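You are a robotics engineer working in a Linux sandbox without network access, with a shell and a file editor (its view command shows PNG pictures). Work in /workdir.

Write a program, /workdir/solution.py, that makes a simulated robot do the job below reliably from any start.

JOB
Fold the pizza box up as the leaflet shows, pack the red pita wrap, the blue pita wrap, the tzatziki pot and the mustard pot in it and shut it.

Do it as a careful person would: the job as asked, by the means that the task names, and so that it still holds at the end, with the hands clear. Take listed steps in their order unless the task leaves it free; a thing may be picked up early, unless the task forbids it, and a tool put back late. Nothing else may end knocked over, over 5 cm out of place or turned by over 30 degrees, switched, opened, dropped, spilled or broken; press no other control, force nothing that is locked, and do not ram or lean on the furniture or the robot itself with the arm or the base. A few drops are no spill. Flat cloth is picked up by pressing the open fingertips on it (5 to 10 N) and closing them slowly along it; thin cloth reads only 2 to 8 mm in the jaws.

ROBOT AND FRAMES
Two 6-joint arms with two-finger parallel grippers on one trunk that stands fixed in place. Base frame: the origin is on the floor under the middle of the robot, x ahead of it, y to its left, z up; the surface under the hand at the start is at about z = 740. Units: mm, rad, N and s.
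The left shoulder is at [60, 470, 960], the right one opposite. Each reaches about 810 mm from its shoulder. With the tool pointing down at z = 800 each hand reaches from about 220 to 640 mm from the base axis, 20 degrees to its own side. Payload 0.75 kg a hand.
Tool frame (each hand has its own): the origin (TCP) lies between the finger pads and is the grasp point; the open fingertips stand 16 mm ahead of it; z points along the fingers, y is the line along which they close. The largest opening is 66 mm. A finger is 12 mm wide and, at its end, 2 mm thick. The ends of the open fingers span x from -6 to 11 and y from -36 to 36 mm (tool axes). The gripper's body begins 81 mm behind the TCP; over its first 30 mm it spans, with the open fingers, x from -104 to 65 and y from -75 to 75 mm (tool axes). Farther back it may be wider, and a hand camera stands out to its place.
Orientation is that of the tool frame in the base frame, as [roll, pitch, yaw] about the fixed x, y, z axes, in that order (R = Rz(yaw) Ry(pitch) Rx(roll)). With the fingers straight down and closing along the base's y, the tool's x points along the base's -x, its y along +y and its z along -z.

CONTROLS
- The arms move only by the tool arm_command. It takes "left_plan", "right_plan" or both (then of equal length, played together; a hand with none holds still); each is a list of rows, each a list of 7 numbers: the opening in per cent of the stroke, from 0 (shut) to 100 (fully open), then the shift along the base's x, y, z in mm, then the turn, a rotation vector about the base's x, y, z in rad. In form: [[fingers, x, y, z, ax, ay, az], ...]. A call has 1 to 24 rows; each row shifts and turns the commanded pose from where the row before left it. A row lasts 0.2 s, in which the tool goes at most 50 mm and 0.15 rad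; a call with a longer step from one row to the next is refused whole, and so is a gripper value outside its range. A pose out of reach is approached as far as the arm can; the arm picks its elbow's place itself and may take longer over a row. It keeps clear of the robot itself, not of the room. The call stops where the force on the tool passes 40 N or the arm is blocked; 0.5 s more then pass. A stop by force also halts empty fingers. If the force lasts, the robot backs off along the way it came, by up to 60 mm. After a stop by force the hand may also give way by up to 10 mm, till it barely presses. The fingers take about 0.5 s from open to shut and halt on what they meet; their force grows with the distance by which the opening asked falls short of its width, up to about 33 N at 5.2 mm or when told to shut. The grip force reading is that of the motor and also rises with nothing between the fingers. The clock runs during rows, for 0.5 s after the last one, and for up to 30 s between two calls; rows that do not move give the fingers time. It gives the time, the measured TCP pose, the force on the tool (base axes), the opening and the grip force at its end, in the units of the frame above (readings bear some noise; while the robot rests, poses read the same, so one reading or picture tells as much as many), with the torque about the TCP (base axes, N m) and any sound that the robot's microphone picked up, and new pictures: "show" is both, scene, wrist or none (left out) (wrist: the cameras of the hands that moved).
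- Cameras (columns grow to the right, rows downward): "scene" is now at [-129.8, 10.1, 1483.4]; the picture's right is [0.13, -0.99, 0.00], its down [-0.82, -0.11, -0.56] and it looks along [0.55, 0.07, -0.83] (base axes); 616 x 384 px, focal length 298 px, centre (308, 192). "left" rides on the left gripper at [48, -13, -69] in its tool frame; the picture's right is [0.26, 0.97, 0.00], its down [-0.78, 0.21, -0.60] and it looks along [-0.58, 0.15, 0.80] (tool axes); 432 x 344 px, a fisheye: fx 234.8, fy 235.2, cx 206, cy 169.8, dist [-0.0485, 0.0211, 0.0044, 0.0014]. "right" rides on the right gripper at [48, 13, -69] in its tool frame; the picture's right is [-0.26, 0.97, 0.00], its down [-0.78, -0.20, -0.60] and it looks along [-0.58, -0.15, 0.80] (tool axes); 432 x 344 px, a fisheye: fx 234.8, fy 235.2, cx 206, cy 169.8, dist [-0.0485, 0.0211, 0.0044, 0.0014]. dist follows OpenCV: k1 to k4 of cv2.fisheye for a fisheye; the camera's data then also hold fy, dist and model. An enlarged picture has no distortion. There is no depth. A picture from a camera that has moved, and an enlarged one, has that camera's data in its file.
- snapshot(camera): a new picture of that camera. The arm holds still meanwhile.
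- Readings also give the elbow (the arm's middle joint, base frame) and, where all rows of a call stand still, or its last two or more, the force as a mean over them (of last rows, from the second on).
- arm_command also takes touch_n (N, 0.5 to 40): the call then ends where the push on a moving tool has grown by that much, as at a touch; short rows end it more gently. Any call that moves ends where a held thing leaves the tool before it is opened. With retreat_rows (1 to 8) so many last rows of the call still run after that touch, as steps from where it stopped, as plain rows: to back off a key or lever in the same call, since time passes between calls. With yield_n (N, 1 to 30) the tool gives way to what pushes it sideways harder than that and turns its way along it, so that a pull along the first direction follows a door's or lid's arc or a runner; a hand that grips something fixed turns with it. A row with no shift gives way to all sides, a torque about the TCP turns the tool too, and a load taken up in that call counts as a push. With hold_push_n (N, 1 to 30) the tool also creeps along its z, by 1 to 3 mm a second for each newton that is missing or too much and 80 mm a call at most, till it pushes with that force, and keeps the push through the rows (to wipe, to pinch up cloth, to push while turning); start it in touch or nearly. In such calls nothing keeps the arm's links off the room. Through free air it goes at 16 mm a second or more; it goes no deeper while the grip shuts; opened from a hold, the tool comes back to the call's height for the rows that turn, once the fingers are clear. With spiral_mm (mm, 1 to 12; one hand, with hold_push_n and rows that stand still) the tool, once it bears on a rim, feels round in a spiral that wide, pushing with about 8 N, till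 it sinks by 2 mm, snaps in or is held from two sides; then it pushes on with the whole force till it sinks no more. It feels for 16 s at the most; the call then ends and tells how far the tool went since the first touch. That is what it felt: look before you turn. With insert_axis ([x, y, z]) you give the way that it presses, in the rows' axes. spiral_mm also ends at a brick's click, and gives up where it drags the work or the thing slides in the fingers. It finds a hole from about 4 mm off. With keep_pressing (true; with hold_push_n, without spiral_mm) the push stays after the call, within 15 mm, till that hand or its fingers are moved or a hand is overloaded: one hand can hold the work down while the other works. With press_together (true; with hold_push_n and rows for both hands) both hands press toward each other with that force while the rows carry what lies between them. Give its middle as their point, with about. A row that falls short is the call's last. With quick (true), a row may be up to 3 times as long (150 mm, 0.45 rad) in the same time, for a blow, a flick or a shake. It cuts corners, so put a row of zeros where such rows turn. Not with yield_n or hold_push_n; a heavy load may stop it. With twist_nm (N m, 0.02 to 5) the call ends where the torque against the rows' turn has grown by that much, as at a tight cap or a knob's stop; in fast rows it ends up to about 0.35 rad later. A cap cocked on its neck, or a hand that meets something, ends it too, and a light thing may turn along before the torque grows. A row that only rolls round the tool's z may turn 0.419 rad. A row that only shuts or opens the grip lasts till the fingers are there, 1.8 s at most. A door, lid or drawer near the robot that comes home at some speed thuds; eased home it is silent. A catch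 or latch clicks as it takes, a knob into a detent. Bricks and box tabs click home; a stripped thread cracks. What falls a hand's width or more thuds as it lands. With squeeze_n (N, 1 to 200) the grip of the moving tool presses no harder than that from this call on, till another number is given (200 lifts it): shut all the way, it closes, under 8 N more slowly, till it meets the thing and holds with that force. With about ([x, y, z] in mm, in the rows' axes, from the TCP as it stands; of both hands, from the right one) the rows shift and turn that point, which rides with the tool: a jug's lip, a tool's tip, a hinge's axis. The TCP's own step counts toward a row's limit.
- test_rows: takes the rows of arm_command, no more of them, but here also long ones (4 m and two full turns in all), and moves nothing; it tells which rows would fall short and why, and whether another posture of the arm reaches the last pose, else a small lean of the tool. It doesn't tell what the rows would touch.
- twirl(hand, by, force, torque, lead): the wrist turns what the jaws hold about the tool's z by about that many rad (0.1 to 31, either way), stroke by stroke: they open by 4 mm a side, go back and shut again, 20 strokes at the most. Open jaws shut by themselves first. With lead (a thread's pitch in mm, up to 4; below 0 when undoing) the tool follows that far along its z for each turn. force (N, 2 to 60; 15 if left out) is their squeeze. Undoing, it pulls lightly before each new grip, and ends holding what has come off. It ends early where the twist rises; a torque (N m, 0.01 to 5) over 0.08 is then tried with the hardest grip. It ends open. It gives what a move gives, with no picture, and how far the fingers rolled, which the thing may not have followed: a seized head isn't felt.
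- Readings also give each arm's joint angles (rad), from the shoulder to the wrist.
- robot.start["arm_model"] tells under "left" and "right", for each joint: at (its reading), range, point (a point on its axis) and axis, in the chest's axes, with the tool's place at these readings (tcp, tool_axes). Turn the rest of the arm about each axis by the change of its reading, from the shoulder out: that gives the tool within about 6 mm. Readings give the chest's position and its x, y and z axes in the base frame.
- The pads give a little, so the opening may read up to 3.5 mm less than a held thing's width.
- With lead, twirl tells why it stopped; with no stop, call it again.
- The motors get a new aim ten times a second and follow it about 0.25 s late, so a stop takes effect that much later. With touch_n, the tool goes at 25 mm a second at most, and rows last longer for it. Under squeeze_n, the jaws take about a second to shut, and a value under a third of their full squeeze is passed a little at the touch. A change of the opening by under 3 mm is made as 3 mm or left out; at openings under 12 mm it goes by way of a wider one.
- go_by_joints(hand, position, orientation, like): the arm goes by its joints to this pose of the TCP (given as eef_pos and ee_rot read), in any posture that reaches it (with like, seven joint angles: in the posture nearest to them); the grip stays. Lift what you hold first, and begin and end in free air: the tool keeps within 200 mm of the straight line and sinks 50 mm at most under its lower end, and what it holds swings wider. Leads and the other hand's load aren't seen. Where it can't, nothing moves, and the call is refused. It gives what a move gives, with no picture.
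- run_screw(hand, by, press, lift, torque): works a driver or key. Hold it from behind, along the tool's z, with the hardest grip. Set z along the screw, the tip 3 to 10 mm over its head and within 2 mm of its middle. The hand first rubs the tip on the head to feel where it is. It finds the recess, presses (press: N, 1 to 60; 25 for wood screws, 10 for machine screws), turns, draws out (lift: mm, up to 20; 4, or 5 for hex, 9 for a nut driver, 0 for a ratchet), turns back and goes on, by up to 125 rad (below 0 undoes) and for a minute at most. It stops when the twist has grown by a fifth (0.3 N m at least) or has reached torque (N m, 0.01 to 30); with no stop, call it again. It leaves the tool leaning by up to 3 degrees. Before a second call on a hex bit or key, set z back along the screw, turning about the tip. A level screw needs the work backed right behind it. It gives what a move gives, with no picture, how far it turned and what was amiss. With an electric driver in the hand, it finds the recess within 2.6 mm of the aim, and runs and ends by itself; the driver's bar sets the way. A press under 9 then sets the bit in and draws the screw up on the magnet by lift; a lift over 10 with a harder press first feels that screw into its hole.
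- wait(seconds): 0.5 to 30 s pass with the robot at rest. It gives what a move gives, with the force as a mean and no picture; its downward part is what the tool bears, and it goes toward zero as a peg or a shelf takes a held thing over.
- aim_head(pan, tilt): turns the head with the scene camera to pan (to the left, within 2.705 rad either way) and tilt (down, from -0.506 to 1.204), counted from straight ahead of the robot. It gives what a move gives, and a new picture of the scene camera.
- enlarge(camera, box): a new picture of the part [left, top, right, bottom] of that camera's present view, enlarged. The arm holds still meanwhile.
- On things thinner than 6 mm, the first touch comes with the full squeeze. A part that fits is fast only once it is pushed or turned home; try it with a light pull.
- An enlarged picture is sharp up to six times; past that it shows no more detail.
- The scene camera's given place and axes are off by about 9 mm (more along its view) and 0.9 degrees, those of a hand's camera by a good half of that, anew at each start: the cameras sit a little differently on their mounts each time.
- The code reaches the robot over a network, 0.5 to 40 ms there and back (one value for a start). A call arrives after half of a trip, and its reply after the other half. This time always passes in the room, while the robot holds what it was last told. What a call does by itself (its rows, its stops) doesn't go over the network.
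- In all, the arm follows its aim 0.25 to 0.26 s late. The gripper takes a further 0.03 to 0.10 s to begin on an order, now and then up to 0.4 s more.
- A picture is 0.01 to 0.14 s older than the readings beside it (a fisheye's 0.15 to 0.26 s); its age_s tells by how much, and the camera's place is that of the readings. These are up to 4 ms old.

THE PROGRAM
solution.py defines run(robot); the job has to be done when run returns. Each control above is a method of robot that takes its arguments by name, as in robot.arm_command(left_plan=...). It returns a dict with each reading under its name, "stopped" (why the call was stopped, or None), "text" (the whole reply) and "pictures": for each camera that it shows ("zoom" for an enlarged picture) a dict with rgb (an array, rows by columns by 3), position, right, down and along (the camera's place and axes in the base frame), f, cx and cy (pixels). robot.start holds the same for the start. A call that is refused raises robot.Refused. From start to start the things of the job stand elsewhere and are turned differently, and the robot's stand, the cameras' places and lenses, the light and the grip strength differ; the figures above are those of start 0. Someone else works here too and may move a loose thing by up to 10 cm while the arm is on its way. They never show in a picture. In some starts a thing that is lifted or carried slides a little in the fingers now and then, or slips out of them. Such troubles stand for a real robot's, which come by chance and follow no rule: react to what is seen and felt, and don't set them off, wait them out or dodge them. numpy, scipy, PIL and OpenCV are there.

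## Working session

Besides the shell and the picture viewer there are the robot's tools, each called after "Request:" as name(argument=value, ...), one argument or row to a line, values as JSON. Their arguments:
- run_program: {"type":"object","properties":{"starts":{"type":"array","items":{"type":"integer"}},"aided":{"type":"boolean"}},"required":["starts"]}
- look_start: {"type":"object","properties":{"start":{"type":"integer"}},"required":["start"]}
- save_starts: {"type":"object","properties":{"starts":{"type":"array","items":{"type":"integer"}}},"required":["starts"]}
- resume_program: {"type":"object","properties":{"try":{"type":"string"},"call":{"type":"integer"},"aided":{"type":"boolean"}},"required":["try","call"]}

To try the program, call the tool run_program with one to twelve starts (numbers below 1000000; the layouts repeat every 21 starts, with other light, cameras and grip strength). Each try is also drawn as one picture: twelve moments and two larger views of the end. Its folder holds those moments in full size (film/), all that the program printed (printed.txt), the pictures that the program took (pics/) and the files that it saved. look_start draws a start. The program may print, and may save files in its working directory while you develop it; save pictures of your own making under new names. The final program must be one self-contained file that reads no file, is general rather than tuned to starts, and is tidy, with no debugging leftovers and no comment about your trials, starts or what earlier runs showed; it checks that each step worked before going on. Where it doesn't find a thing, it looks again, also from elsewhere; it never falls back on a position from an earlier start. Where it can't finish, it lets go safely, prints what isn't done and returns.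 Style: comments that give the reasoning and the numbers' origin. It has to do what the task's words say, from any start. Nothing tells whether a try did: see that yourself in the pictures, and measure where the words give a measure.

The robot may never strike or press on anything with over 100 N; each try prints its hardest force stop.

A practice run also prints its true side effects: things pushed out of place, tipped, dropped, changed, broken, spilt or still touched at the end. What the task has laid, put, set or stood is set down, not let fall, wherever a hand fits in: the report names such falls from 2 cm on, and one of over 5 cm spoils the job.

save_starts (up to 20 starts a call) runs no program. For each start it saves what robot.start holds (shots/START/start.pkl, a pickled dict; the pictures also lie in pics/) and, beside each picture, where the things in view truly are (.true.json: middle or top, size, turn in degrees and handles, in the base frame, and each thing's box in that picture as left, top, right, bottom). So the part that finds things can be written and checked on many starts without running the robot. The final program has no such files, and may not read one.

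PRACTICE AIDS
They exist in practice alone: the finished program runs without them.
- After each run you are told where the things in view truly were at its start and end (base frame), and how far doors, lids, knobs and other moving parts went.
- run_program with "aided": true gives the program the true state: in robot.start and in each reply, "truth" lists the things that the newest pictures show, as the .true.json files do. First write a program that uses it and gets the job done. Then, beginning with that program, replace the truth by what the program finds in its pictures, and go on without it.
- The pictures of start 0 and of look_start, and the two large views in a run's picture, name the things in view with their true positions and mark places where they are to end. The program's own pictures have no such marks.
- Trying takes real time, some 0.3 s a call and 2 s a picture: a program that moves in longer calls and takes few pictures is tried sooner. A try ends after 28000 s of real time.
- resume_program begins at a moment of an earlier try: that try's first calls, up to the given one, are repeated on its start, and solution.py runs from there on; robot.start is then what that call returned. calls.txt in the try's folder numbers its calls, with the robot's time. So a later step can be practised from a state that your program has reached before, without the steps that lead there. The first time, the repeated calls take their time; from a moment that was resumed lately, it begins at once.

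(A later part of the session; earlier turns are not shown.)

Request:
run_program(
  starts=[105,106,107,108,109,110,111,112,113,114],
)

```text
start 105: the program ran to its end; ended at 1477 s after 813 calls; force stops 0; side effects: none; picture: runs/088_start105/film.png
truly, at the start (base frame, mm): pizza box middle [401.0, 92.0, 741.0], turned 143.0 degrees; red pita wrap middle [251.0, 479.0, 757.0], turned -18.0 degrees; pizza box inside top [400.0, 91.0, 743.0], turned 143.0 degrees; blue pita wrap middle [415.0, -390.0, 757.0], turned 120.0 degrees; tzatziki pot middle [436.0, 506.0, 756.0], turned -3.0 degrees; mustard pot middle [263.0, -275.0, 756.0], turned -131.0 degrees; pizza box right front ear middle [381.0, 274.0, 741.0], turned to 0.0 degrees (shut 90.0, open 0.0); pizza box inner wall middle [514.0, 241.0, 741.0], turned to 0.0 degrees (shut 90.0, open 0.0); pizza box wall top middle [498.0, 219.0, 741.0], turned to 0.0 degrees (shut 90.0, open 0.0); pizza box left back ear middle [423.0, -88.0, 741.0], turned to 0.0 degrees (shut 90.0, open 0.0); pizza box back wall middle [322.0, -12.0, 741.0], turned to -0.0 degrees (shut 90.0, open 0.0); pizza box left lid wing middle [337.0, -186.0, 741.0], turned to 0.0 degrees (shut 90.0, open 0.0); pizza box front wall middle [481.0, 197.0, 741.0], turned to -0.0 degrees (shut 90.0, open 0.0); pizza box lid middle [246.0, -113.0, 741.0], turned to -0.0 degrees (shut 90.0, open 0.0); pizza box right side middle [301.0, 169.0, 741.0], turned to 0.0 degrees (shut 90.0, open 0.0); pizza box left side middle [502.0, 16.0, 741.0], turned to 0.0 degrees (shut 90.0, open 0.0)
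truly, at the end (base frame, mm): pizza box middle [401.0, 89.0, 741.0], turned 180.0 degrees; red pita wrap middle [457.0, 98.0, 760.0], turned 180.0 degrees; blue pita wrap middle [352.0, 86.0, 760.0], turned 0.0 degrees; tzatziki pot middle [402.0, 133.0, 759.0], turned -97.0 degrees; light bulb middle [150.0, 720.0, 1060.0], turned 90.0 degrees; pizza box wall top middle [402.0, 193.0, 791.0], turned to 87.7 degrees (shut 90.0, open 0.0); pizza box front wall middle [402.0, 196.0, 766.0], turned to 89.4 degrees (shut 90.0, open 0.0); pizza box inner wall middle [402.0, 189.0, 767.0], turned to 91.5 degrees (shut 90.0, open 0.0); pizza box lid flap middle [402.0, 184.0, 764.0], turned to 85.5 degrees (shut 90.0, open 0.0)
truly, parts that move: pizza box right front ear turns from 90 (shut) to 0 (open) degrees: 0 at the start, -72.5 to 129.7 on the way, 89.6 at the end; pizza box inner wall turns from 90 (shut) to 0 (open) degrees: 0 at the start, -0.3 to 109.9 on the way, 91.5 at the end; pizza box wall top turns from 90 (shut) to 0 (open) degrees: 0 at the start, -1.6 to 97.3 on the way, 87.7 at the end; pizza box left back ear turns from 90 (shut) to 0 (open) degrees: 0 at the start, -78.8 to 149.3 on the way, 89.4 at the end; pizza box back wall turns from 90 (shut) to 0 (open) degrees: -0 at the start, -0.1 to 91 on the way, 87.6 at the end; pizza box left lid wing turns from 90 (shut) to 0 (open) degrees: 0 at the start, 0 to 168.5 on the way, 99.9 at the end; pizza box front wall turns from 90 (shut) to 0 (open) degrees: -0 at the start, -0.2 to 90.6 on the way, 89.4 at the end; pizza box lid turns from 90 (shut) to 0 (open) degrees: -0 at the start, -1.8 to 94.3 on the way, 94.3 at the end
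pack the red pita wrap: stopped in row 7 (left hand): the held thing left the tool; the commanded pose is now the measured one

start 106: the program ran to its end; ended at 1414 s after 811 calls; force stops 2, the hardest at 44 N; side effects: red pita wrap was let fall 4 cm into its place; picture: runs/088_start106/film.png
truly, at the start (base frame, mm): pizza box middle [468.0, 98.0, 741.0], turned 149.0 degrees; red pita wrap middle [672.0, 244.0, 757.0], turned 9.0 degrees; pizza box inside top [467.0, 96.0, 743.0], turned 149.0 degrees; blue pita wrap middle [317.0, -441.0, 757.0], turned 15.0 degrees; tzatziki pot middle [515.0, 508.0, 756.0], turned 150.0 degrees; mustard pot middle [538.0, -319.0, 756.0], turned -138.0 degrees; pizza box lid middle [334.0, -122.0, 741.0], turned to 0.0 degrees (shut 90.0, open 0.0); pizza box back wall middle [400.0, -14.0, 741.0], turned to -0.0 degrees (shut 90.0, open 0.0); pizza box right side middle [360.0, 163.0, 741.0], turned to 0.0 degrees (shut 90.0, open 0.0); pizza box right lid wing middle [233.0, -65.0, 741.0], turned to 0.0 degrees (shut 90.0, open 0.0); pizza box right front ear middle [428.0, 276.0, 741.0], turned to -0.0 degrees (shut 90.0, open 0.0); pizza box right back ear middle [292.0, 51.0, 741.0], turned to 0.0 degrees (shut 90.0, open 0.0); pizza box left lid wing middle [432.0, -185.0, 741.0], turned to 0.0 degrees (shut 90.0, open 0.0); pizza box left back ear middle [508.0, -79.0, 741.0], turned to 0.0 degrees (shut 90.0, open 0.0); pizza box lid flap middle [271.0, -226.0, 741.0], turned to 0.0 degrees (shut 90.0, open 0.0); pizza box front wall middle [536.0, 210.0, 741.0], turned to -0.0 degrees (shut 90.0, open 0.0)
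truly, at the end (base frame, mm): pizza box middle [362.0, 67.0, 741.0], turned -176.0 degrees; red pita wrap middle [490.0, 78.0, 757.0], turned -2.0 degrees; pizza box inside top [362.0, 65.0, 743.0], turned -176.0 degrees; blue pita wrap middle [317.0, -441.0, 757.0], turned 15.0 degrees; tzatziki pot middle [515.0, 508.0, 756.0], turned 150.0 degrees; mustard pot middle [544.0, -399.0, 756.0], turned -140.0 degrees; pizza box lid flap middle [382.0, -258.0, 878.0], turned to 75.0 degrees (shut 90.0, open 0.0); light bulb middle [200.0, 670.0, 1060.0], turned 90.0 degrees; pizza box right lid wing middle [284.0, -173.0, 830.0], turned to 102.3 degrees (shut 90.0, open 0.0); pizza box lid middle [377.0, -173.0, 812.0], turned to -2.3 degrees (shut 90.0, open 0.0); pizza box wall top middle [355.0, 170.0, 791.0], turned to 87.3 degrees (shut 90.0, open 0.0); pizza box front wall middle [355.0, 173.0, 766.0], turned to 89.4 degrees (shut 90.0, open 0.0); pizza box inner wall middle [355.0, 166.0, 767.0], turned to 91.9 degrees (shut 90.0, open 0.0); pizza box left lid wing middle [470.0, -161.0, 831.0], turned to 99.3 degrees (shut 90.0, open 0.0); battery charger middle [370.0, 880.0, 839.0], turned -180.0 degrees
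truly, parts that move: pizza box lid turns from 90 (shut) to 0 (open) degrees: 0 at the start, -2.4 to 1.2 on the way, -2.3 at the end; pizza box back wall turns from 90 (shut) to 0 (open) degrees: -0 at the start, -0.5 to 91.5 on the way, 29.5 at the end; pizza box right side turns from 90 (shut) to 0 (open) degrees: 0 at the start, 0 to 159.7 on the way, 89.7 at the end; pizza box right lid wing turns from 90 (shut) to 0 (open) degrees: 0 at the start, 0 to 172 on the way, 102.3 at the end; pizza box right front ear turns from 90 (shut) to 0 (open) degrees: -0 at the start, -74.9 to 128.3 on the way, 89.6 at the end; pizza box right back ear turns from 90 (shut) to 0 (open) degrees: 0 at the start, -74.9 to 146.8 on the way, 85.8 at the end; pizza box left lid wing turns from 90 (shut) to 0 (open) degrees: 0 at the start, 0 to 167.7 on the way, 99.3 at the end; pizza box left back ear turns from 90 (shut) to 0 (open) degrees: 0 at the start, -78.9 to 147.8 on the way, 87.5 at the end
make room: stopped in row 4 (left hand): the held thing left the tool; the commanded pose is now the measured one
pack the red pita wrap: stopped in row 4 (left hand): the held thing left the tool; the commanded pose is now the measured one
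pack the red pita wrap: stopped in row 5 (left hand): the force on the tool passed its limit at 40 N (the readings are from after the stop); the commanded pose is now the measured one
pack the red pita wrap: stopped in row 1 (left hand): the force on the tool passed its limit at 44 N (the readings are from after the stop); the commanded pose is now the measured one
pack the red pita wrap: stopped in row 6 (left hand): the held thing left the tool; the commanded pose is now the measured one
pack the red pita wrap: stopped in row 6 (left hand): the held thing left the tool; the commanded pose is now the measured one
Not done: pack the red pita wrap, pack the blue pita wrap, pack the tzatziki pot, pack the mustard pot, shut the lid

start 107: the program ran to its end; ended at 1319 s after 731 calls; force stops 0; side effects: none; picture: runs/088_start107/film.png
truly, at the start (base frame, mm): pizza box middle [432.0, 38.0, 741.0], turned -177.0 degrees; red pita wrap middle [688.0, 358.0, 757.0], turned 0.0 degrees; pizza box inside top [432.0, 36.0, 743.0], turned -177.0 degrees; blue pita wrap middle [560.0, -423.0, 757.0], turned 117.0 degrees; tzatziki pot middle [402.0, 380.0, 756.0], turned 49.0 degrees; mustard pot middle [391.0, -440.0, 756.0], turned 33.0 degrees; pizza box right back ear middle [314.0, -100.0, 741.0], turned to 0.0 degrees (shut 90.0, open 0.0); pizza box back wall middle [440.0, -93.0, 741.0], turned to -0.0 degrees (shut 90.0, open 0.0); pizza box right lid wing middle [332.0, -229.0, 741.0], turned to 0.0 degrees (shut 90.0, open 0.0); pizza box lid middle [448.0, -219.0, 741.0], turned to 0.0 degrees (shut 90.0, open 0.0); pizza box right side middle [306.0, 30.0, 741.0], turned to 0.0 degrees (shut 90.0, open 0.0); pizza box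 right front ear middle [298.0, 163.0, 741.0], turned to -0.0 degrees (shut 90.0, open 0.0); pizza box left back ear middle [566.0, -85.0, 741.0], turned to 0.0 degrees (shut 90.0, open 0.0); pizza box left lid wing middle [564.0, -215.0, 741.0], turned to 0.0 degrees (shut 90.0, open 0.0); pizza box front wall middle [424.0, 169.0, 741.0], turned to -0.0 degrees (shut 90.0, open 0.0); pizza box lid flap middle [455.0, -340.0, 741.0], turned to 0.0 degrees (shut 90.0, open 0.0)
truly, at the end (base frame, mm): pizza box middle [412.0, 102.0, 741.0], turned -180.0 degrees; red pita wrap middle [465.0, 102.0, 760.0], turned 2.0 degrees; blue pita wrap middle [360.0, 102.0, 760.0], turned -180.0 degrees; tzatziki pot middle [411.0, 145.0, 759.0], turned 148.0 degrees; light bulb middle [200.0, 670.0, 1060.0], turned 90.0 degrees; light bulb middle [120.0, 670.0, 1060.0], turned 90.0 degrees; pizza box wall top middle [412.0, 205.0, 791.0], turned to 87.5 degrees (shut 90.0, open 0.0); pizza box front wall middle [412.0, 209.0, 766.0], turned to 89.4 degrees (shut 90.0, open 0.0); pizza box inner wall middle [412.0, 202.0, 767.0], turned to 91.7 degrees (shut 90.0, open 0.0); pizza box lid flap middle [412.0, 197.0, 764.0], turned to 86.9 degrees (shut 90.0, open 0.0); pizza box right side middle [310.0, 102.0, 766.0], turned to 89.5 degrees (shut 90.0, open 0.0); battery charger middle [370.0, 880.0, 839.0], turned -180.0 degrees; pizza box right lid wing middle [319.0, 98.0, 768.0], turned to 101.6 degrees (shut 90.0, open 0.0); pizza box lid middle [412.0, 96.0, 787.0], turned to 93.1 degrees (shut 90.0, open 0.0)
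truly, parts that move: pizza box right back ear turns from 90 (shut) to 0 (open) degrees: 0 at the start, -71.1 to 144.8 on the way, 89.5 at the end; pizza box back wall turns from 90 (shut) to 0 (open) degrees: -0 at the start, -0.1 to 91.5 on the way, 88.7 at the end; pizza box right lid wing turns from 90 (shut) to 0 (open) degrees: 0 at the start, 0 to 171.1 on the way, 101.6 at the end; pizza box lid turns from 90 (shut) to 0 (open) degrees: 0 at the start, -1.4 to 93.1 on the way, 93.1 at the end; pizza box right side turns from 90 (shut) to 0 (open) degrees: 0 at the start, 0 to 158.5 on the way, 89.5 at the end; pizza box right front ear turns from 90 (shut) to 0 (open) degrees: -0 at the start, -71.1 to 128 on the way, 89.6 at the end; pizza box left back ear turns from 90 (shut) to 0 (open) degrees: 0 at the start, -78.9 to 150.9 on the way, 89.5 at the end; pizza box left lid wing turns from 90 (shut) to 0 (open) degrees: 0 at the start, 0 to 169.5 on the way, 100.6 at the end

start 108: the program ran to its end; ended at 1276 s after 697 calls; force stops 0; side effects: none; picture: runs/088_start108/film.png
truly, at the start (base frame, mm): pizza box middle [416.0, 186.0, 741.0], turned -169.0 degrees; red pita wrap middle [646.0, 366.0, 757.0], turned 71.0 degrees; pizza box inside top [417.0, 185.0, 743.0], turned -169.0 degrees; blue pita wrap middle [510.0, -303.0, 757.0], turned -10.0 degrees; tzatziki pot middle [302.0, 506.0, 756.0], turned -15.0 degrees; mustard pot middle [314.0, -262.0, 756.0], turned -121.0 degrees; pizza box right side middle [293.0, 161.0, 741.0], turned to 0.0 degrees (shut 90.0, open 0.0); pizza box front wall middle [391.0, 315.0, 741.0], turned to -0.0 degrees (shut 90.0, open 0.0); pizza box right front ear middle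 [267.0, 291.0, 741.0], turned to -0.0 degrees (shut 90.0, open 0.0); pizza box wall top middle [385.0, 342.0, 741.0], turned to 0.0 degrees (shut 90.0, open 0.0); pizza box inner wall middle [380.0, 369.0, 741.0], turned to 0.0 degrees (shut 90.0, open 0.0); pizza box right back ear middle [318.0, 33.0, 741.0], turned to 0.0 degrees (shut 90.0, open 0.0); pizza box left side middle [540.0, 211.0, 741.0], turned to 0.0 degrees (shut 90.0, open 0.0); pizza box right lid wing middle [353.0, -92.0, 741.0], turned to 0.0 degrees (shut 90.0, open 0.0); pizza box left front ear middle [514.0, 341.0, 741.0], turned to -0.0 degrees (shut 90.0, open 0.0); pizza box back wall middle [442.0, 57.0, 741.0], turned to -0.0 degrees (shut 90.0, open 0.0)
truly, at the end (base frame, mm): pizza box middle [415.0, 97.0, 741.0], turned 179.0 degrees; red pita wrap middle [470.0, 95.0, 760.0], turned -2.0 degrees; blue pita wrap middle [363.0, 97.0, 760.0], turned -1.0 degrees; tzatziki pot middle [420.0, 136.0, 759.0], turned 76.0 degrees; mustard pot middle [421.0, 45.0, 759.0], turned -71.0 degrees; pizza box wall top middle [417.0, 201.0, 791.0], turned to 87.4 degrees (shut 90.0, open 0.0); pizza box front wall middle [417.0, 204.0, 766.0], turned to 89.4 degrees (shut 90.0, open 0.0); pizza box inner wall middle [417.0, 197.0, 767.0], turned to 91.7 degrees (shut 90.0, open 0.0); pizza box lid flap middle [417.0, 192.0, 764.0], turned to 85.5 degrees (shut 90.0, open 0.0); pizza box right side middle [313.0, 100.0, 766.0], turned to 89.8 degrees (shut 90.0, open 0.0); pizza box right lid wing middle [322.0, 95.0, 768.0], turned to 102.1 degrees (shut 90.0, open 0.0); pizza box lid middle [415.0, 90.0, 787.0], turned to 94.3 degrees (shut 90.0, open 0.0)
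truly, parts that move: pizza box right side turns from 90 (shut) to 0 (open) degrees: 0 at the start, 0 to 159.9 on the way, 89.8 at the end; pizza box front wall turns from 90 (shut) to 0 (open) degrees: -0 at the start, -0.2 to 90.6 on the way, 89.4 at the end; pizza box right front ear turns from 90 (shut) to 0 (open) degrees: -0 at the start, -75.4 to 127.6 on the way, 89.6 at the end; pizza box wall top turns from 90 (shut) to 0 (open) degrees: 0 at the start, 0 to 97.6 on the way, 87.4 at the end; pizza box inner wall turns from 90 (shut) to 0 (open) degrees: 0 at the start, -0.2 to 109.9 on the way, 91.7 at the end; pizza box right back ear turns from 90 (shut) to 0 (open) degrees: 0 at the start, -75.4 to 148.3 on the way, 89.4 at the end; pizza box left side turns from 90 (shut) to 0 (open) degrees: 0 at the start, 0 to 161.2 on the way, 89.9 at the end; pizza box right lid wing turns from 90 (shut) to 0 (open) degrees: 0 at the start, 0 to 172 on the way, 102.1 at the end

start 109: the program ran to its end; ended at 1396 s after 762 calls; force stops 0; side effects: none; picture: runs/088_start109/film.png
truly, at the start (base frame, mm): pizza box middle [421.0, 129.0, 741.0], turned 180.0 degrees; red pita wrap middle [511.0, 491.0, 757.0], turned 43.0 degrees; pizza box inside top [421.0, 128.0, 743.0], turned 180.0 degrees; blue pita wrap middle [507.0, -371.0, 757.0], turned -161.0 degrees; tzatziki pot middle [343.0, 400.0, 756.0], turned -138.0 degrees; mustard pot middle [378.0, -352.0, 756.0], turned -132.0 degrees; pizza box right back ear middle [294.0, 0.0, 741.0], turned to 0.0 degrees (shut 90.0, open 0.0); pizza box right front ear middle [296.0, 263.0, 741.0], turned to -0.0 degrees (shut 90.0, open 0.0); pizza box front wall middle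 [422.0, 261.0, 741.0], turned to -0.0 degrees (shut 90.0, open 0.0); pizza box right lid wing middle [303.0, -130.0, 741.0], turned to 0.0 degrees (shut 90.0, open 0.0); pizza box wall top middle [422.0, 289.0, 741.0], turned to 0.0 degrees (shut 90.0, open 0.0); pizza box inner wall middle [422.0, 316.0, 741.0], turned to 0.0 degrees (shut 90.0, open 0.0); pizza box right side middle [295.0, 130.0, 741.0], turned to 0.0 degrees (shut 90.0, open 0.0); pizza box back wall middle [420.0, -2.0, 741.0], turned to -0.0 degrees (shut 90.0, open 0.0); pizza box lid middle [419.0, -128.0, 741.0], turned to 0.0 degrees (shut 90.0, open 0.0); pizza box left front ear middle [548.0, 261.0, 741.0], turned to -0.0 degrees (shut 90.0, open 0.0)
truly, at the end (base frame, mm): pizza box middle [413.0, 88.0, 741.0], turned 179.0 degrees; red pita wrap middle [469.0, 86.0, 760.0], turned -179.0 degrees; blue pita wrap middle [360.0, 90.0, 760.0], turned 180.0 degrees; tzatziki pot middle [415.0, 130.0, 759.0], turned 129.0 degrees; pizza box wall top middle [414.0, 191.0, 791.0], turned to 87.7 degrees (shut 90.0, open 0.0); pizza box front wall middle [414.0, 195.0, 766.0], turned to 89.4 degrees (shut 90.0, open 0.0); pizza box inner wall middle [414.0, 188.0, 767.0], turned to 91.5 degrees (shut 90.0, open 0.0); pizza box lid flap middle [414.0, 183.0, 764.0], turned to 85.7 degrees (shut 90.0, open 0.0); pizza box right side middle [311.0, 89.0, 766.0], turned to 89.6 degrees (shut 90.0, open 0.0)
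truly, parts that move: pizza box right back ear turns from 90 (shut) to 0 (open) degrees: 0 at the start, -70.7 to 143.7 on the way, 89.7 at the end; pizza box right front ear turns from 90 (shut) to 0 (open) degrees: -0 at the start, -70.8 to 127.6 on the way, 89.6 at the end; pizza box front wall turns from 90 (shut) to 0 (open) degrees: -0 at the start, -0.2 to 90.7 on the way, 89.4 at the end; pizza box right lid wing turns from 90 (shut) to 0 (open) degrees: 0 at the start, 0 to 172 on the way, 102.1 at the end; pizza box wall top turns from 90 (shut) to 0 (open) degrees: 0 at the start, -0.5 to 97.3 on the way, 87.7 at the end; pizza box inner wall turns from 90 (shut) to 0 (open) degrees: 0 at the start, -0.2 to 110.1 on the way, 91.5 at the end; pizza box right side turns from 90 (shut) to 0 (open) degrees: 0 at the start, 0 to 158.4 on the way, 89.6 at the end; pizza box back wall turns from 90 (shut) to 0 (open) degrees: -0 at the start, -0.1 to 91.5 on the way, 87.8 at the end
roll the front wall over: the tabs do not catch

start 110: the program ran to its end; ended at 1299 s after 709 calls; force stops 0; side effects: none; picture: runs/088_start110/film.png
truly, at the start (base frame, mm): pizza box middle [467.0, 51.0, 741.0], turned 177.0 degrees; red pita wrap middle [574.0, 470.0, 757.0], turned 33.0 degrees; pizza box inside top [467.0, 49.0, 743.0], turned 177.0 degrees; blue pita wrap middle [458.0, -436.0, 757.0], turned 91.0 degrees; tzatziki pot middle [291.0, 314.0, 756.0], turned -20.0 degrees; mustard pot middle [302.0, -349.0, 756.0], turned 12.0 degrees; pizza box right front ear middle [348.0, 189.0, 741.0], turned to -0.0 degrees (shut 90.0, open 0.0); pizza box right side middle [341.0, 57.0, 741.0], turned to 0.0 degrees (shut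 90.0, open 0.0); pizza box front wall middle [474.0, 182.0, 741.0], turned to -0.0 degrees (shut 90.0, open 0.0); pizza box wall top middle [476.0, 210.0, 741.0], turned to 0.0 degrees (shut 90.0, open 0.0); pizza box inner wall middle [477.0, 237.0, 741.0], turned to 0.0 degrees (shut 90.0, open 0.0); pizza box right lid wing middle [338.0, -204.0, 741.0], turned to 0.0 degrees (shut 90.0, open 0.0); pizza box right back ear middle [335.0, -73.0, 741.0], turned to 0.0 degrees (shut 90.0, open 0.0); pizza box lid middle [454.0, -206.0, 741.0], turned to 0.0 degrees (shut 90.0, open 0.0); pizza box back wall middle [461.0, -80.0, 741.0], turned to -0.0 degrees (shut 90.0, open 0.0); pizza box left front ear middle [600.0, 176.0, 741.0], turned to -0.0 degrees (shut 90.0, open 0.0)
truly, at the end (base frame, mm): pizza box middle [410.0, 93.0, 741.0], turned 179.0 degrees; red pita wrap middle [465.0, 94.0, 760.0], turned 180.0 degrees; blue pita wrap middle [357.0, 94.0, 760.0], turned -1.0 degrees; tzatziki pot middle [413.0, 132.0, 759.0], turned -129.0 degrees; mustard pot middle [412.0, 40.0, 759.0], turned -64.0 degrees; light bulb middle [200.0, 670.0, 1060.0], turned 90.0 degrees; light bulb middle [120.0, 670.0, 1060.0], turned 90.0 degrees; pizza box wall top middle [411.0, 196.0, 791.0], turned to 88.0 degrees (shut 90.0, open 0.0); pizza box front wall middle [411.0, 200.0, 766.0], turned to 89.4 degrees (shut 90.0, open 0.0); pizza box inner wall middle [411.0, 192.0, 767.0], turned to 91.2 degrees (shut 90.0, open 0.0); pizza box lid flap middle [411.0, 188.0, 764.0], turned to 85.8 degrees (shut 90.0, open 0.0); pizza box right side middle [308.0, 94.0, 766.0], turned to 89.5 degrees (shut 90.0, open 0.0); pizza box lid middle [410.0, 86.0, 787.0], turned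 to 94.0 degrees (shut 90.0, open 0.0); pizza box right lid wing middle [317.0, 90.0, 768.0], turned to 102.4 degrees (shut 90.0, open 0.0); battery charger middle [370.0, 880.0, 839.0], turned -180.0 degrees
truly, parts that move: pizza box right front ear turns from 90 (shut) to 0 (open) degrees: -0 at the start, -74.4 to 129.4 on the way, 89.6 at the end; pizza box right side turns from 90 (shut) to 0 (open) degrees: 0 at the start, 0 to 159.6 on the way, 89.5 at the end; pizza box front wall turns from 90 (shut) to 0 (open) degrees: -0 at the start, -0.2 to 90.6 on the way, 89.4 at the end; pizza box wall top turns from 90 (shut) to 0 (open) degrees: 0 at the start, -0.1 to 97.4 on the way, 88 at the end; pizza box inner wall turns from 90 (shut) to 0 (open) degrees: 0 at the start, -0.1 to 109.7 on the way, 91.2 at the end; pizza box right lid wing turns from 90 (shut) to 0 (open) degrees: 0 at the start, 0 to 172 on the way, 102.4 at the end; pizza box right back ear turns from 90 (shut) to 0 (open) degrees: 0 at the start, -74.4 to 149.7 on the way, 89.4 at the end; pizza box lid turns from 90 (shut) to 0 (open) degrees: 0 at the start, -2 to 94 on the way, 94 at the end

start 111: the program ran to its end; ended at 1323 s after 717 calls; force stops 0; side effects: none; picture: runs/088_start111/film.png
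truly, at the start (base frame, mm): pizza box middle [413.0, 148.0, 741.0], turned -171.0 degrees; red pita wrap middle [582.0, 473.0, 757.0], turned 47.0 degrees; pizza box inside top [413.0, 146.0, 743.0], turned -171.0 degrees; blue pita wrap middle [464.0, -488.0, 757.0], turned 110.0 degrees; tzatziki pot middle [393.0, 501.0, 756.0], turned 120.0 degrees; mustard pot middle [332.0, -329.0, 756.0], turned 72.0 degrees; pizza box front wall middle [393.0, 277.0, 741.0], turned to -0.0 degrees (shut 90.0, open 0.0); pizza box wall top middle [388.0, 305.0, 741.0], turned to 0.0 degrees (shut 90.0, open 0.0); pizza box left front ear middle [517.0, 298.0, 741.0], turned to -0.0 degrees (shut 90.0, open 0.0); pizza box inner wall middle [384.0, 332.0, 741.0], turned to 0.0 degrees (shut 90.0, open 0.0); pizza box left side middle [537.0, 167.0, 741.0], turned to 0.0 degrees (shut 90.0, open 0.0); pizza box right front ear middle [268.0, 259.0, 741.0], turned to -0.0 degrees (shut 90.0, open 0.0); pizza box right side middle [288.0, 128.0, 741.0], turned to 0.0 degrees (shut 90.0, open 0.0); pizza box right back ear middle [308.0, -1.0, 741.0], turned to 0.0 degrees (shut 90.0, open 0.0); pizza box back wall middle [433.0, 18.0, 741.0], turned to -0.0 degrees (shut 90.0, open 0.0); pizza box right lid wing middle [337.0, -128.0, 741.0], turned to 0.0 degrees (shut 90.0, open 0.0)
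truly, at the end (base frame, mm): pizza box middle [411.0, 89.0, 741.0], turned 179.0 degrees; red pita wrap middle [463.0, 92.0, 760.0], turned -180.0 degrees; blue pita wrap middle [360.0, 90.0, 760.0], turned -1.0 degrees; tzatziki pot middle [410.0, 132.0, 759.0], turned -134.0 degrees; light bulb middle [200.0, 670.0, 1060.0], turned 90.0 degrees; pizza box wall top middle [413.0, 193.0, 791.0], turned to 87.1 degrees (shut 90.0, open 0.0); pizza box front wall middle [413.0, 196.0, 766.0], turned to 89.4 degrees (shut 90.0, open 0.0); pizza box inner wall middle [413.0, 189.0, 767.0], turned to 92.1 degrees (shut 90.0, open 0.0); pizza box lid flap middle [413.0, 185.0, 764.0], turned to 85.5 degrees (shut 90.0, open 0.0); pizza box right side middle [309.0, 91.0, 766.0], turned to 89.7 degrees (shut 90.0, open 0.0); battery charger middle [370.0, 880.0, 839.0], turned -180.0 degrees; pizza box right lid wing middle [318.0, 87.0, 768.0], turned to 102.3 degrees (shut 90.0, open 0.0)
truly, parts that move: pizza box front wall turns from 90 (shut) to 0 (open) degrees: -0 at the start, -0.2 to 90.6 on the way, 89.4 at the end; pizza box wall top turns from 90 (shut) to 0 (open) degrees: 0 at the start, -0.1 to 97.5 on the way, 87.1 at the end; pizza box left front ear turns from 90 (shut) to 0 (open) degrees: -0 at the start, -78.3 to 138.5 on the way, 89.6 at the end; pizza box inner wall turns from 90 (shut) to 0 (open) degrees: 0 at the start, -0.1 to 110 on the way, 92.1 at the end; pizza box left side turns from 90 (shut) to 0 (open) degrees: 0 at the start, 0 to 160.8 on the way, 89.8 at the end; pizza box right front ear turns from 90 (shut) to 0 (open) degrees: -0 at the start, -67.5 to 130.5 on the way, 89.6 at the end; pizza box right side turns from 90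 (shut) to 0 (open) degrees: 0 at the start, 0 to 157.4 on the way, 89.7 at the end; pizza box right back ear turns from 90 (shut) to 0 (open) degrees: 0 at the start, -67.5 to 147.6 on the way, 89.4 at the end

start 112: the program ran to its end; ended at 1325 s after 717 calls; force stops 0; side effects: none; picture: runs/088_start112/film.png
truly, at the start (base frame, mm): pizza box middle [437.0, 201.0, 741.0], turned -180.0 degrees; red pita wrap middle [302.0, 510.0, 757.0], turned 10.0 degrees; pizza box inside top [437.0, 200.0, 743.0], turned -180.0 degrees; blue pita wrap middle [550.0, -339.0, 757.0], turned -33.0 degrees; tzatziki pot middle [401.0, 487.0, 756.0], turned -160.0 degrees; mustard pot middle [278.0, -373.0, 756.0], turned -106.0 degrees; pizza box right front ear middle [310.0, 333.0, 741.0], turned to -0.0 degrees (shut 90.0, open 0.0); pizza box front wall middle [436.0, 333.0, 741.0], turned to -0.0 degrees (shut 90.0, open 0.0); pizza box wall top middle [436.0, 361.0, 741.0], turned to 0.0 degrees (shut 90.0, open 0.0); pizza box right lid wing middle [321.0, -60.0, 741.0], turned to 0.0 degrees (shut 90.0, open 0.0); pizza box right side middle [310.0, 201.0, 741.0], turned to 0.0 degrees (shut 90.0, open 0.0); pizza box inner wall middle [436.0, 388.0, 741.0], turned to 0.0 degrees (shut 90.0, open 0.0); pizza box lid middle [437.0, -56.0, 741.0], turned to 0.0 degrees (shut 90.0, open 0.0); pizza box right back ear middle [311.0, 70.0, 741.0], turned to 0.0 degrees (shut 90.0, open 0.0); pizza box back wall middle [437.0, 70.0, 741.0], turned to -0.0 degrees (shut 90.0, open 0.0); pizza box lid flap middle [438.0, -177.0, 741.0], turned to 0.0 degrees (shut 90.0, open 0.0)
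truly, at the end (base frame, mm): pizza box middle [418.0, 88.0, 741.0], turned 178.0 degrees; red pita wrap middle [470.0, 90.0, 760.0], turned 178.0 degrees; blue pita wrap middle [366.0, 92.0, 760.0], turned -3.0 degrees; tzatziki pot middle [420.0, 128.0, 759.0], turned 140.0 degrees; mustard pot middle [418.0, 37.0, 759.0], turned 130.0 degrees; pizza box wall top middle [422.0, 191.0, 791.0], turned to 88.4 degrees (shut 90.0, open 0.0); pizza box front wall middle [422.0, 195.0, 766.0], turned to 89.4 degrees (shut 90.0, open 0.0); pizza box inner wall middle [422.0, 187.0, 767.0], turned to 90.8 degrees (shut 90.0, open 0.0); pizza box lid flap middle [422.0, 183.0, 764.0], turned to 85.5 degrees (shut 90.0, open 0.0); pizza box right side middle [316.0, 92.0, 766.0], turned to 89.6 degrees (shut 90.0, open 0.0); pizza box right lid wing middle [325.0, 87.0, 768.0], turned to 102.1 degrees (shut 90.0, open 0.0); pizza box lid middle [418.0, 81.0, 787.0], turned to 94.3 degrees (shut 90.0, open 0.0)
truly, parts that move: pizza box right front ear turns from 90 (shut) to 0 (open) degrees: -0 at the start, -70.8 to 126.1 on the way, 89.6 at the end; pizza box front wall turns from 90 (shut) to 0 (open) degrees: -0 at the start, -1 to 90.6 on the way, 89.4 at the end; pizza box wall top turns from 90 (shut) to 0 (open) degrees: 0 at the start, 0 to 98.3 on the way, 88.4 at the end; pizza box right lid wing turns from 90 (shut) to 0 (open) degrees: 0 at the start, 0 to 172 on the way, 102.1 at the end; pizza box right side turns from 90 (shut) to 0 (open) degrees: 0 at the start, 0 to 158.5 on the way, 89.6 at the end; pizza box inner wall turns from 90 (shut) to 0 (open) degrees: 0 at the start, -0.1 to 109.7 on the way, 90.8 at the end; pizza box lid turns from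 90 (shut) to 0 (open) degrees: 0 at the start, -2.3 to 94.3 on the way, 94.3 at the end; pizza box right back ear turns from 90 (shut) to 0 (open) degrees: 0 at the start, -70.8 to 147.5 on the way, 89.4 at the end

start 113: the program ran to its end; ended at 1671 s after 918 calls; force stops 0; side effects: none; picture: runs/088_start113/film.png
truly, at the start (base frame, mm): pizza box middle [381.0, 212.0, 741.0], turned 171.0 degrees; red pita wrap middle [560.0, 547.0, 757.0], turned -91.0 degrees; pizza box inside top [381.0, 210.0, 743.0], turned 171.0 degrees; blue pita wrap middle [313.0, -349.0, 757.0], turned -155.0 degrees; tzatziki pot middle [415.0, 501.0, 756.0], turned 41.0 degrees; mustard pot middle [470.0, -366.0, 756.0], turned 80.0 degrees; pizza box lid middle [342.0, -42.0, 741.0], turned to 0.0 degrees (shut 90.0, open 0.0); pizza box right lid wing middle [226.0, -28.0, 741.0], turned to 0.0 degrees (shut 90.0, open 0.0); pizza box back wall middle [361.0, 82.0, 741.0], turned to -0.0 degrees (shut 90.0, open 0.0); pizza box right back ear middle [237.0, 102.0, 741.0], turned to 0.0 degrees (shut 90.0, open 0.0); pizza box lid flap middle [323.0, -162.0, 741.0], turned to 0.0 degrees (shut 90.0, open 0.0); pizza box inner wall middle [410.0, 396.0, 741.0], turned to 0.0 degrees (shut 90.0, open 0.0); pizza box wall top middle [405.0, 369.0, 741.0], turned to 0.0 degrees (shut 90.0, open 0.0); pizza box front wall middle [401.0, 342.0, 741.0], turned to -0.0 degrees (shut 90.0, open 0.0); pizza box left lid wing middle [456.0, -63.0, 741.0], turned to 0.0 degrees (shut 90.0, open 0.0); pizza box right front ear middle [277.0, 362.0, 741.0], turned to -0.0 degrees (shut 90.0, open 0.0)
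truly, at the end (base frame, mm): pizza box middle [411.0, 92.0, 741.0], turned 180.0 degrees; red pita wrap middle [462.0, 95.0, 760.0], turned 180.0 degrees; blue pita wrap middle [358.0, 87.0, 760.0], turned 0.0 degrees; tzatziki pot middle [414.0, 133.0, 759.0], turned 136.0 degrees; mustard pot middle [411.0, 38.0, 759.0], turned 17.0 degrees; pizza box wall top middle [412.0, 195.0, 791.0], turned to 87.5 degrees (shut 90.0, open 0.0); pizza box front wall middle [412.0, 199.0, 766.0], turned to 89.4 degrees (shut 90.0, open 0.0); pizza box inner wall middle [412.0, 192.0, 767.0], turned to 91.7 degrees (shut 90.0, open 0.0); pizza box lid flap middle [412.0, 187.0, 764.0], turned to 85.5 degrees (shut 90.0, open 0.0)
truly, parts that move: pizza box lid turns from 90 (shut) to 0 (open) degrees: 0 at the start, -2.1 to 94.2 on the way, 94.2 at the end; pizza box right lid wing turns from 90 (shut) to 0 (open) degrees: 0 at the start, 0 to 172 on the way, 102 at the end; pizza box back wall turns from 90 (shut) to 0 (open) degrees: -0 at the start, -0.1 to 91.4 on the way, 87.6 at the end; pizza box right back ear turns from 90 (shut) to 0 (open) degrees: 0 at the start, -75.8 to 147 on the way, 89.5 at the end; pizza box lid flap turns from 90 (shut) to 0 (open) degrees: 0 at the start, 0 to 122.2 on the way, 85.5 at the end; pizza box inner wall turns from 90 (shut) to 0 (open) degrees: 0 at the start, -0.4 to 110.1 on the way, 91.7 at the end; pizza box wall top turns from 90 (shut) to 0 (open) degrees: 0 at the start, -0.1 to 97.4 on the way, 87.5 at the end; pizza box front wall turns from 90 (shut) to 0 (open) degrees: -0 at the start, -0.2 to 90.6 on the way, 89.4 at the end
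make room: the mustard pot is not under the hand
roll the front wall over: the tabs do not catch
lift the near wing: the near wing stands at only -2 degrees

start 114: the program ran to its end; ended at 1249 s after 697 calls; force stops 4, the hardest at 41 N; side effects: none; picture: runs/088_start114/film.png
truly, at the start (base frame, mm): pizza box middle [440.0, 49.0, 741.0], turned -178.0 degrees; red pita wrap middle [567.0, 480.0, 757.0], turned 115.0 degrees; pizza box inside top [440.0, 47.0, 743.0], turned -178.0 degrees; blue pita wrap middle [454.0, -490.0, 757.0], turned 80.0 degrees; tzatziki pot middle [402.0, 416.0, 756.0], turned -63.0 degrees; mustard pot middle [281.0, -305.0, 756.0], turned -124.0 degrees; pizza box right front ear middle [309.0, 176.0, 741.0], turned to -0.0 degrees (shut 90.0, open 0.0); pizza box right side middle [314.0, 44.0, 741.0], turned to 0.0 degrees (shut 90.0, open 0.0); pizza box front wall middle [435.0, 180.0, 741.0], turned to -0.0 degrees (shut 90.0, open 0.0); pizza box wall top middle [434.0, 208.0, 741.0], turned to 0.0 degrees (shut 90.0, open 0.0); pizza box inner wall middle [432.0, 235.0, 741.0], turned to 0.0 degrees (shut 90.0, open 0.0); pizza box right back ear middle [320.0, -87.0, 741.0], turned to 0.0 degrees (shut 90.0, open 0.0); pizza box right lid wing middle [335.0, -216.0, 741.0], turned to 0.0 degrees (shut 90.0, open 0.0); pizza box back wall middle [446.0, -82.0, 741.0], turned to -0.0 degrees (shut 90.0, open 0.0); pizza box left front ear middle [561.0, 187.0, 741.0], turned to -0.0 degrees (shut 90.0, open 0.0); pizza box lid middle [451.0, -208.0, 741.0], turned to 0.0 degrees (shut 90.0, open 0.0)
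truly, at the end (base frame, mm): pizza box middle [517.0, 423.0, 741.0], turned 153.0 degrees; red pita wrap middle [565.0, 397.0, 760.0], turned -26.0 degrees; pizza box inside top [516.0, 421.0, 743.0], turned 153.0 degrees; blue pita wrap middle [450.0, -485.0, 806.0], turned 83.0 degrees; tzatziki pot middle [395.0, 549.0, 756.0], turned -70.0 degrees; mustard pot middle [309.0, -391.0, 756.0], turned -126.0 degrees; pizza box right side middle [427.0, 470.0, 766.0], turned to 89.8 degrees (shut 90.0, open 0.0); pizza box right back ear middle [403.0, 364.0, 766.0], turned to 86.3 degrees (shut 90.0, open 0.0); pizza box right lid wing middle [326.0, 256.0, 828.0], turned to 102.5 degrees (shut 90.0, open 0.0); light bulb middle [200.0, 670.0, 1060.0], turned 90.0 degrees; pizza box back wall middle [458.0, 309.0, 753.0], turned to 28.2 degrees (shut 90.0, open 0.0); light bulb middle [120.0, 670.0, 1060.0], turned 90.0 degrees; pizza box wall top middle [564.0, 515.0, 791.0], turned to 89.0 degrees (shut 90.0, open 0.0); pizza box lid middle [406.0, 209.0, 809.0], turned to -2.4 degrees (shut 90.0, open 0.0); pizza box inner wall middle [563.0, 512.0, 767.0], turned to 90.2 degrees (shut 90.0, open 0.0); pizza box front wall middle [566.0, 518.0, 766.0], turned to 89.4 degrees (shut 90.0, open 0.0)
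truly, parts that move: pizza box right front ear turns from 90 (shut) to 0 (open) degrees: -0 at the start, -72.5 to 130 on the way, 89.6 at the end; pizza box right side turns from 90 (shut) to 0 (open) degrees: 0 at the start, 0 to 159 on the way, 89.8 at the end; pizza box front wall turns from 90 (shut) to 0 (open) degrees: -0 at the start, -0.2 to 91.3 on the way, 89.4 at the end; pizza box wall top turns from 90 (shut) to 0 (open) degrees: 0 at the start, -0.3 to 97.3 on the way, 89 at the end; pizza box inner wall turns from 90 (shut) to 0 (open) degrees: 0 at the start, -0.1 to 109.4 on the way, 90.2 at the end; pizza box right back ear turns from 90 (shut) to 0 (open) degrees: 0 at the start, -72.5 to 147.2 on the way, 86.3 at the end; pizza box right lid wing turns from 90 (shut) to 0 (open) degrees: 0 at the start, 0 to 172 on the way, 102.5 at the end; pizza box back wall turns from 90 (shut) to 0 (open) degrees: -0 at the start, -0 to 91.4 on the way, 28.2 at the end
roll the front wall over: stopped in row 7 (left hand): the force on the tool passed its limit at 41 N (the readings are from after the stop); the commanded pose is now the measured one
pack the blue pita wrap: stopped in row 1 (right hand): the held thing left the tool; the commanded pose is now the measured one
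pack the blue pita wrap: the box is not to be seen as expected
pack the blue pita wrap: stopped in row 5 (right hand): the force on the tool passed its limit at 40 N (the readings are from after the stop); the commanded pose is now the measured one
pack the blue pita wrap: stopped in row 5 (right hand): the force on the tool passed its limit at 40 N (the readings are from after the stop); the commanded pose is now the measured one
pack the blue pita wrap: stopped in row 4 (right hand): the force on the tool passed its limit at 40 N (the readings are from after the stop); the commanded pose is now the measured one
Not done: pack the blue pita wrap, pack the tzatziki pot, pack the mustard pot, shut the lid
```

View /workdir/runs/088_start106/film.png

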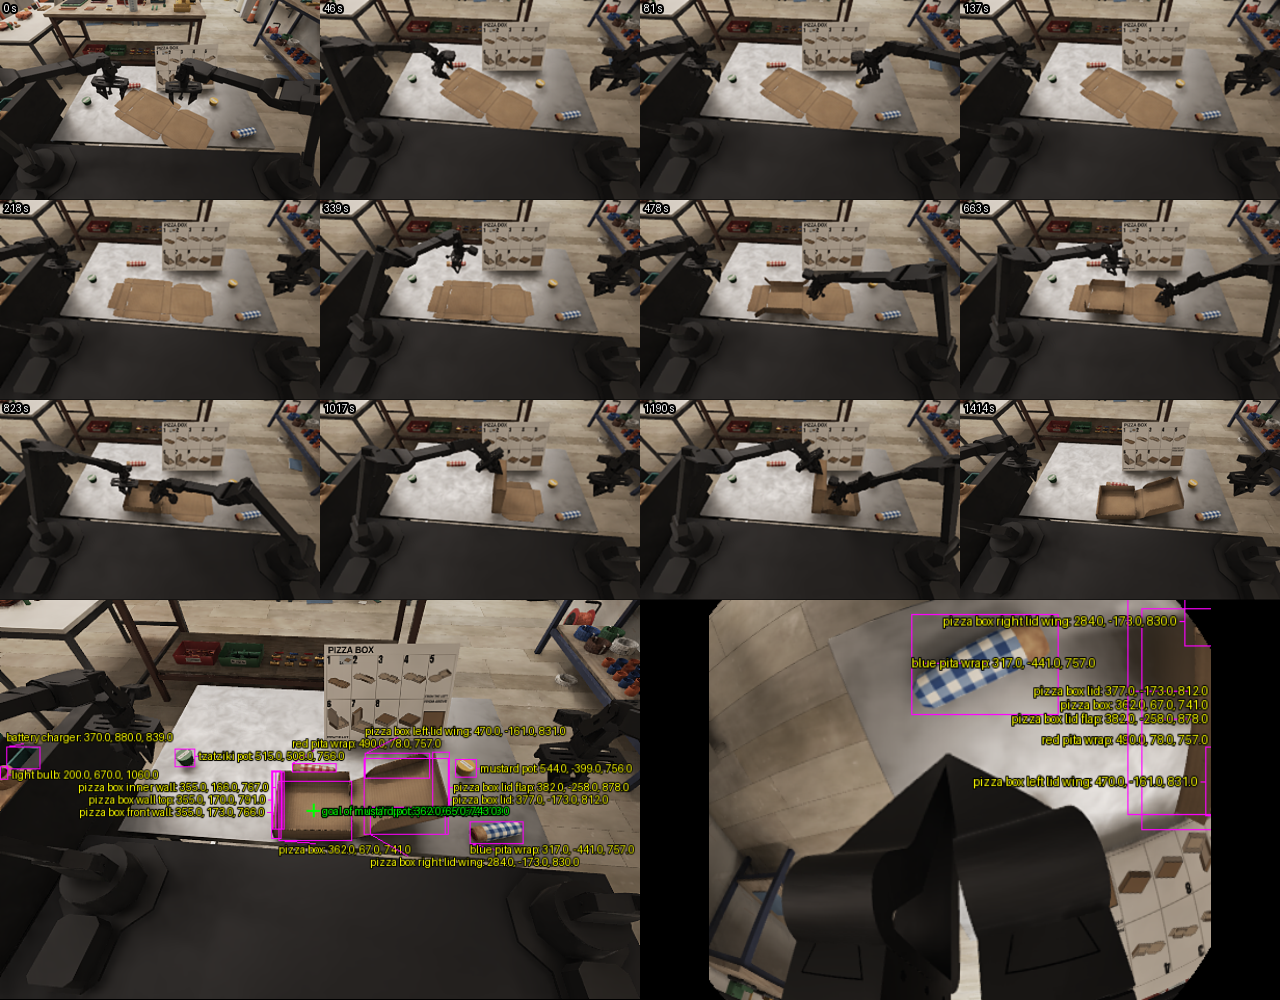

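View /workdir/runs/088_start114/film.png

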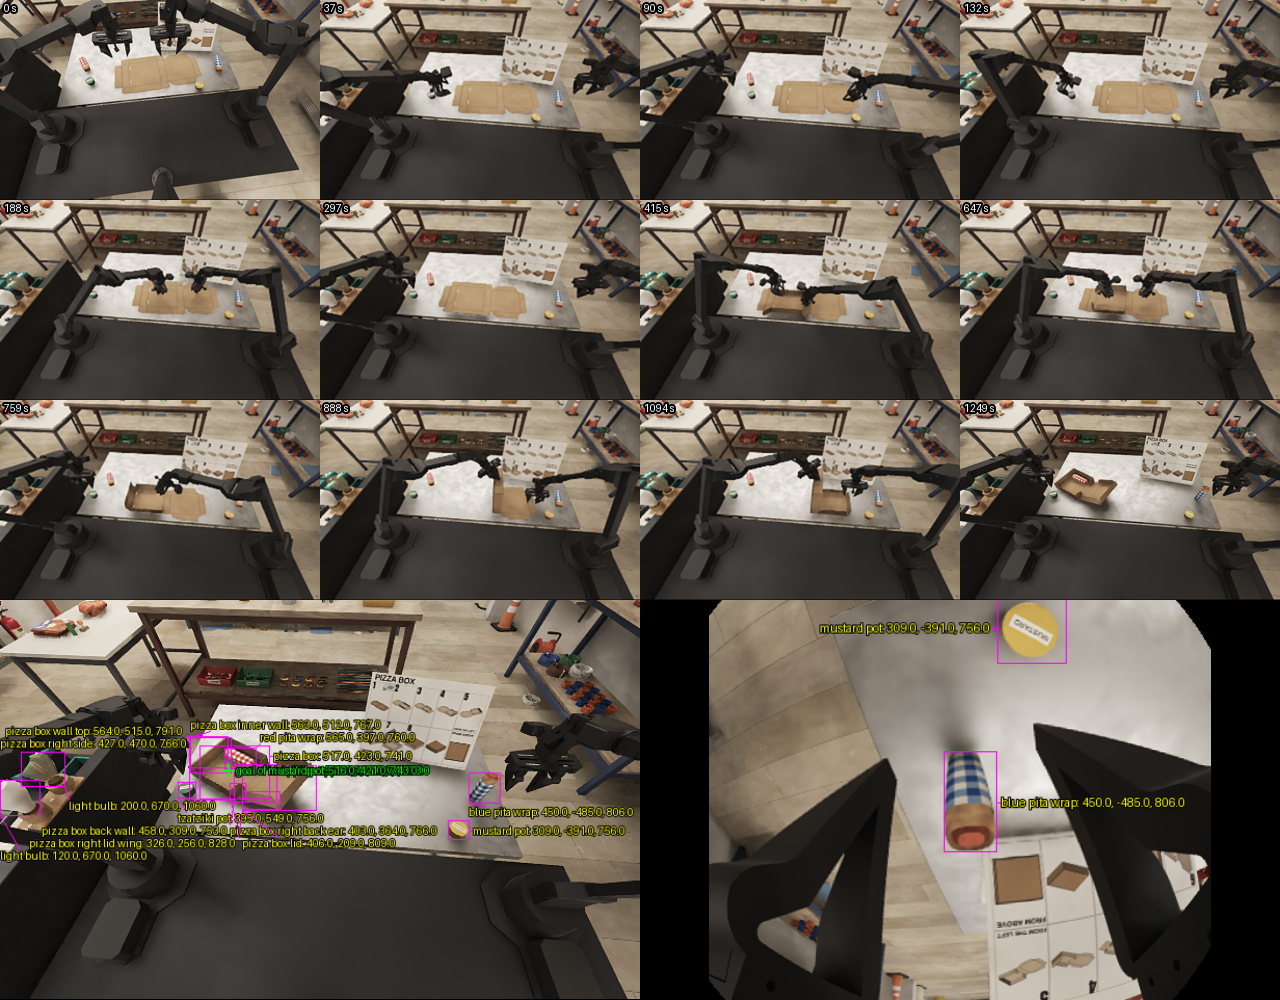

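```bash
cd /workdir; cp solution.py dev/final_088.py; ls runs/088_start106; ls runs/088_start106/pics | tail -8; tail -130 runs/088_start106/calls.txt | cut -c1-170 | head -135
```

```text
calls.txt
film
film.png
pics
printed.txt
solution.py
852_left.json
852_left.png
856_left.json
856_left.png
860_left.json
860_left.png
865_left.json
865_left.png
682 1235.2 s arm_command
683 1235.2 s enlarge
684 1235.3 s enlarge
685 1235.4 s enlarge
686 1239.1 s arm_command
687 1240.2 s arm_command
688 1240.2 s snapshot
689 1241.7 s arm_command
690 1243.0 s arm_command
691 1244.3 s arm_command
692 1247.5 s arm_command
693 1248.8 s arm_command
694 1251.6 s arm_command
695 1251.6 s enlarge
696 1251.8 s enlarge
697 1252.0 s enlarge
698 1253.2 s arm_command
699 1254.6 s arm_command
700 1255.9 s arm_command
701 1257.7 s arm_command
702 1259.5 s arm_command
703 1260.3 s arm_command
704 1262.3 s arm_command
705 1264.8 s arm_command
706 1267.0 s arm_command
707 1271.3 s arm_command
708 1271.4 s enlarge
709 1271.5 s enlarge
710 1271.7 s enlarge
711 1274.9 s arm_command
712 1275.0 s enlarge
713 1276.4 s arm_command
714 1277.7 s arm_command
715 1279.5 s arm_command
716 1281.8 s arm_command
717 1281.9 s enlarge
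718 1287.3 s arm_command
719 1289.4 s arm_command
720 1291.8 s arm_command
721 1294.5 s arm_command
722 1294.6 s enlarge
723 1294.7 s enlarge
724 1294.8 s enlarge
725 1295.0 s enlarge
726 1295.0 s enlarge
727 1295.3 s enlarge
728 1295.3 s enlarge
729 1295.5 s enlarge
730 1295.6 s enlarge
731 1295.8 s enlarge
732 1295.9 s enlarge
733 1297.0 s arm_command
734 1298.0 s wait
735 1298.1 s snapshot
736 1299.0 s arm_command
737 1301.9 s arm_command
738 1303.0 s wait
739 1303.0 s snapshot
740 1305.8 s arm_command
741 1307.5 s arm_command
742 1308.6 s wait
743 1308.6 s snapshot
744 1310.3 s arm_command
745 1313.1 s arm_command
746 1314.2 s wait
747 1314.2 s snapshot
748 1317.0 s arm_command
749 1320.9 s arm_command
750 1322.1 s arm_command
751 1322.1 s snapshot
752 1323.5 s arm_command
753 1324.9 s arm_command
754 1326.2 s arm_command
755 1333.4 s arm_command
756 1334.8 s arm_command
757 1337.6 s arm_command
758 1340.6 s arm_command
759 1344.0 s arm_command
760 1344.0 s enlarge
761 1344.1 s enlarge
762 1344.4 s enlarge
763 1347.0 s arm_command
764 1347.0 s enlarge
765 1348.5 s arm_command
766 1349.8 s arm_command
767 1351.6 s arm_command
768 1353.9 s arm_command
769 1353.9 s enlarge
770 1357.8 s arm_command
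771 1360.1 s arm_command
772 1362.9 s arm_command
773 1362.9 s enlarge
774 1363.0 s enlarge
775 1363.1 s enlarge
776 1363.4 s enlarge
777 1363.4 s enlarge
778 1363.7 s enlarge
779 1363.7 s enlarge
780 1364.0 s enlarge
781 1364.0 s enlarge
782 1364.2 s enlarge
783 1364.3 s enlarge
784 1365.5 s arm_command
785 1366.5 s wait
786 1366.5 s snapshot
787 1367.5 s arm_command
788 1370.3 s arm_command
789 1371.3 s wait
790 1371.3 s snapshot
791 1374.1 s arm_command
792 1375.9 s arm_command
793 1376.9 s wait
794 1376.9 s snapshot
795 1378.7 s arm_command
796 1381.7 s arm_command
797 1382.7 s wait
798 1382.7 s snapshot
799 1385.7 s arm_command
800 1389.7 s arm_command
801 1390.9 s arm_command
802 1390.9 s snapshot
803 1392.3 s arm_command
804 1393.7 s arm_command
805 1395.0 s arm_command
806 1402.2 s arm_command
807 1404.0 s arm_command
808 1406.7 s arm_command
809 1409.6 s arm_command
810 1413.0 s arm_command
811 1413.9 s arm_command
```

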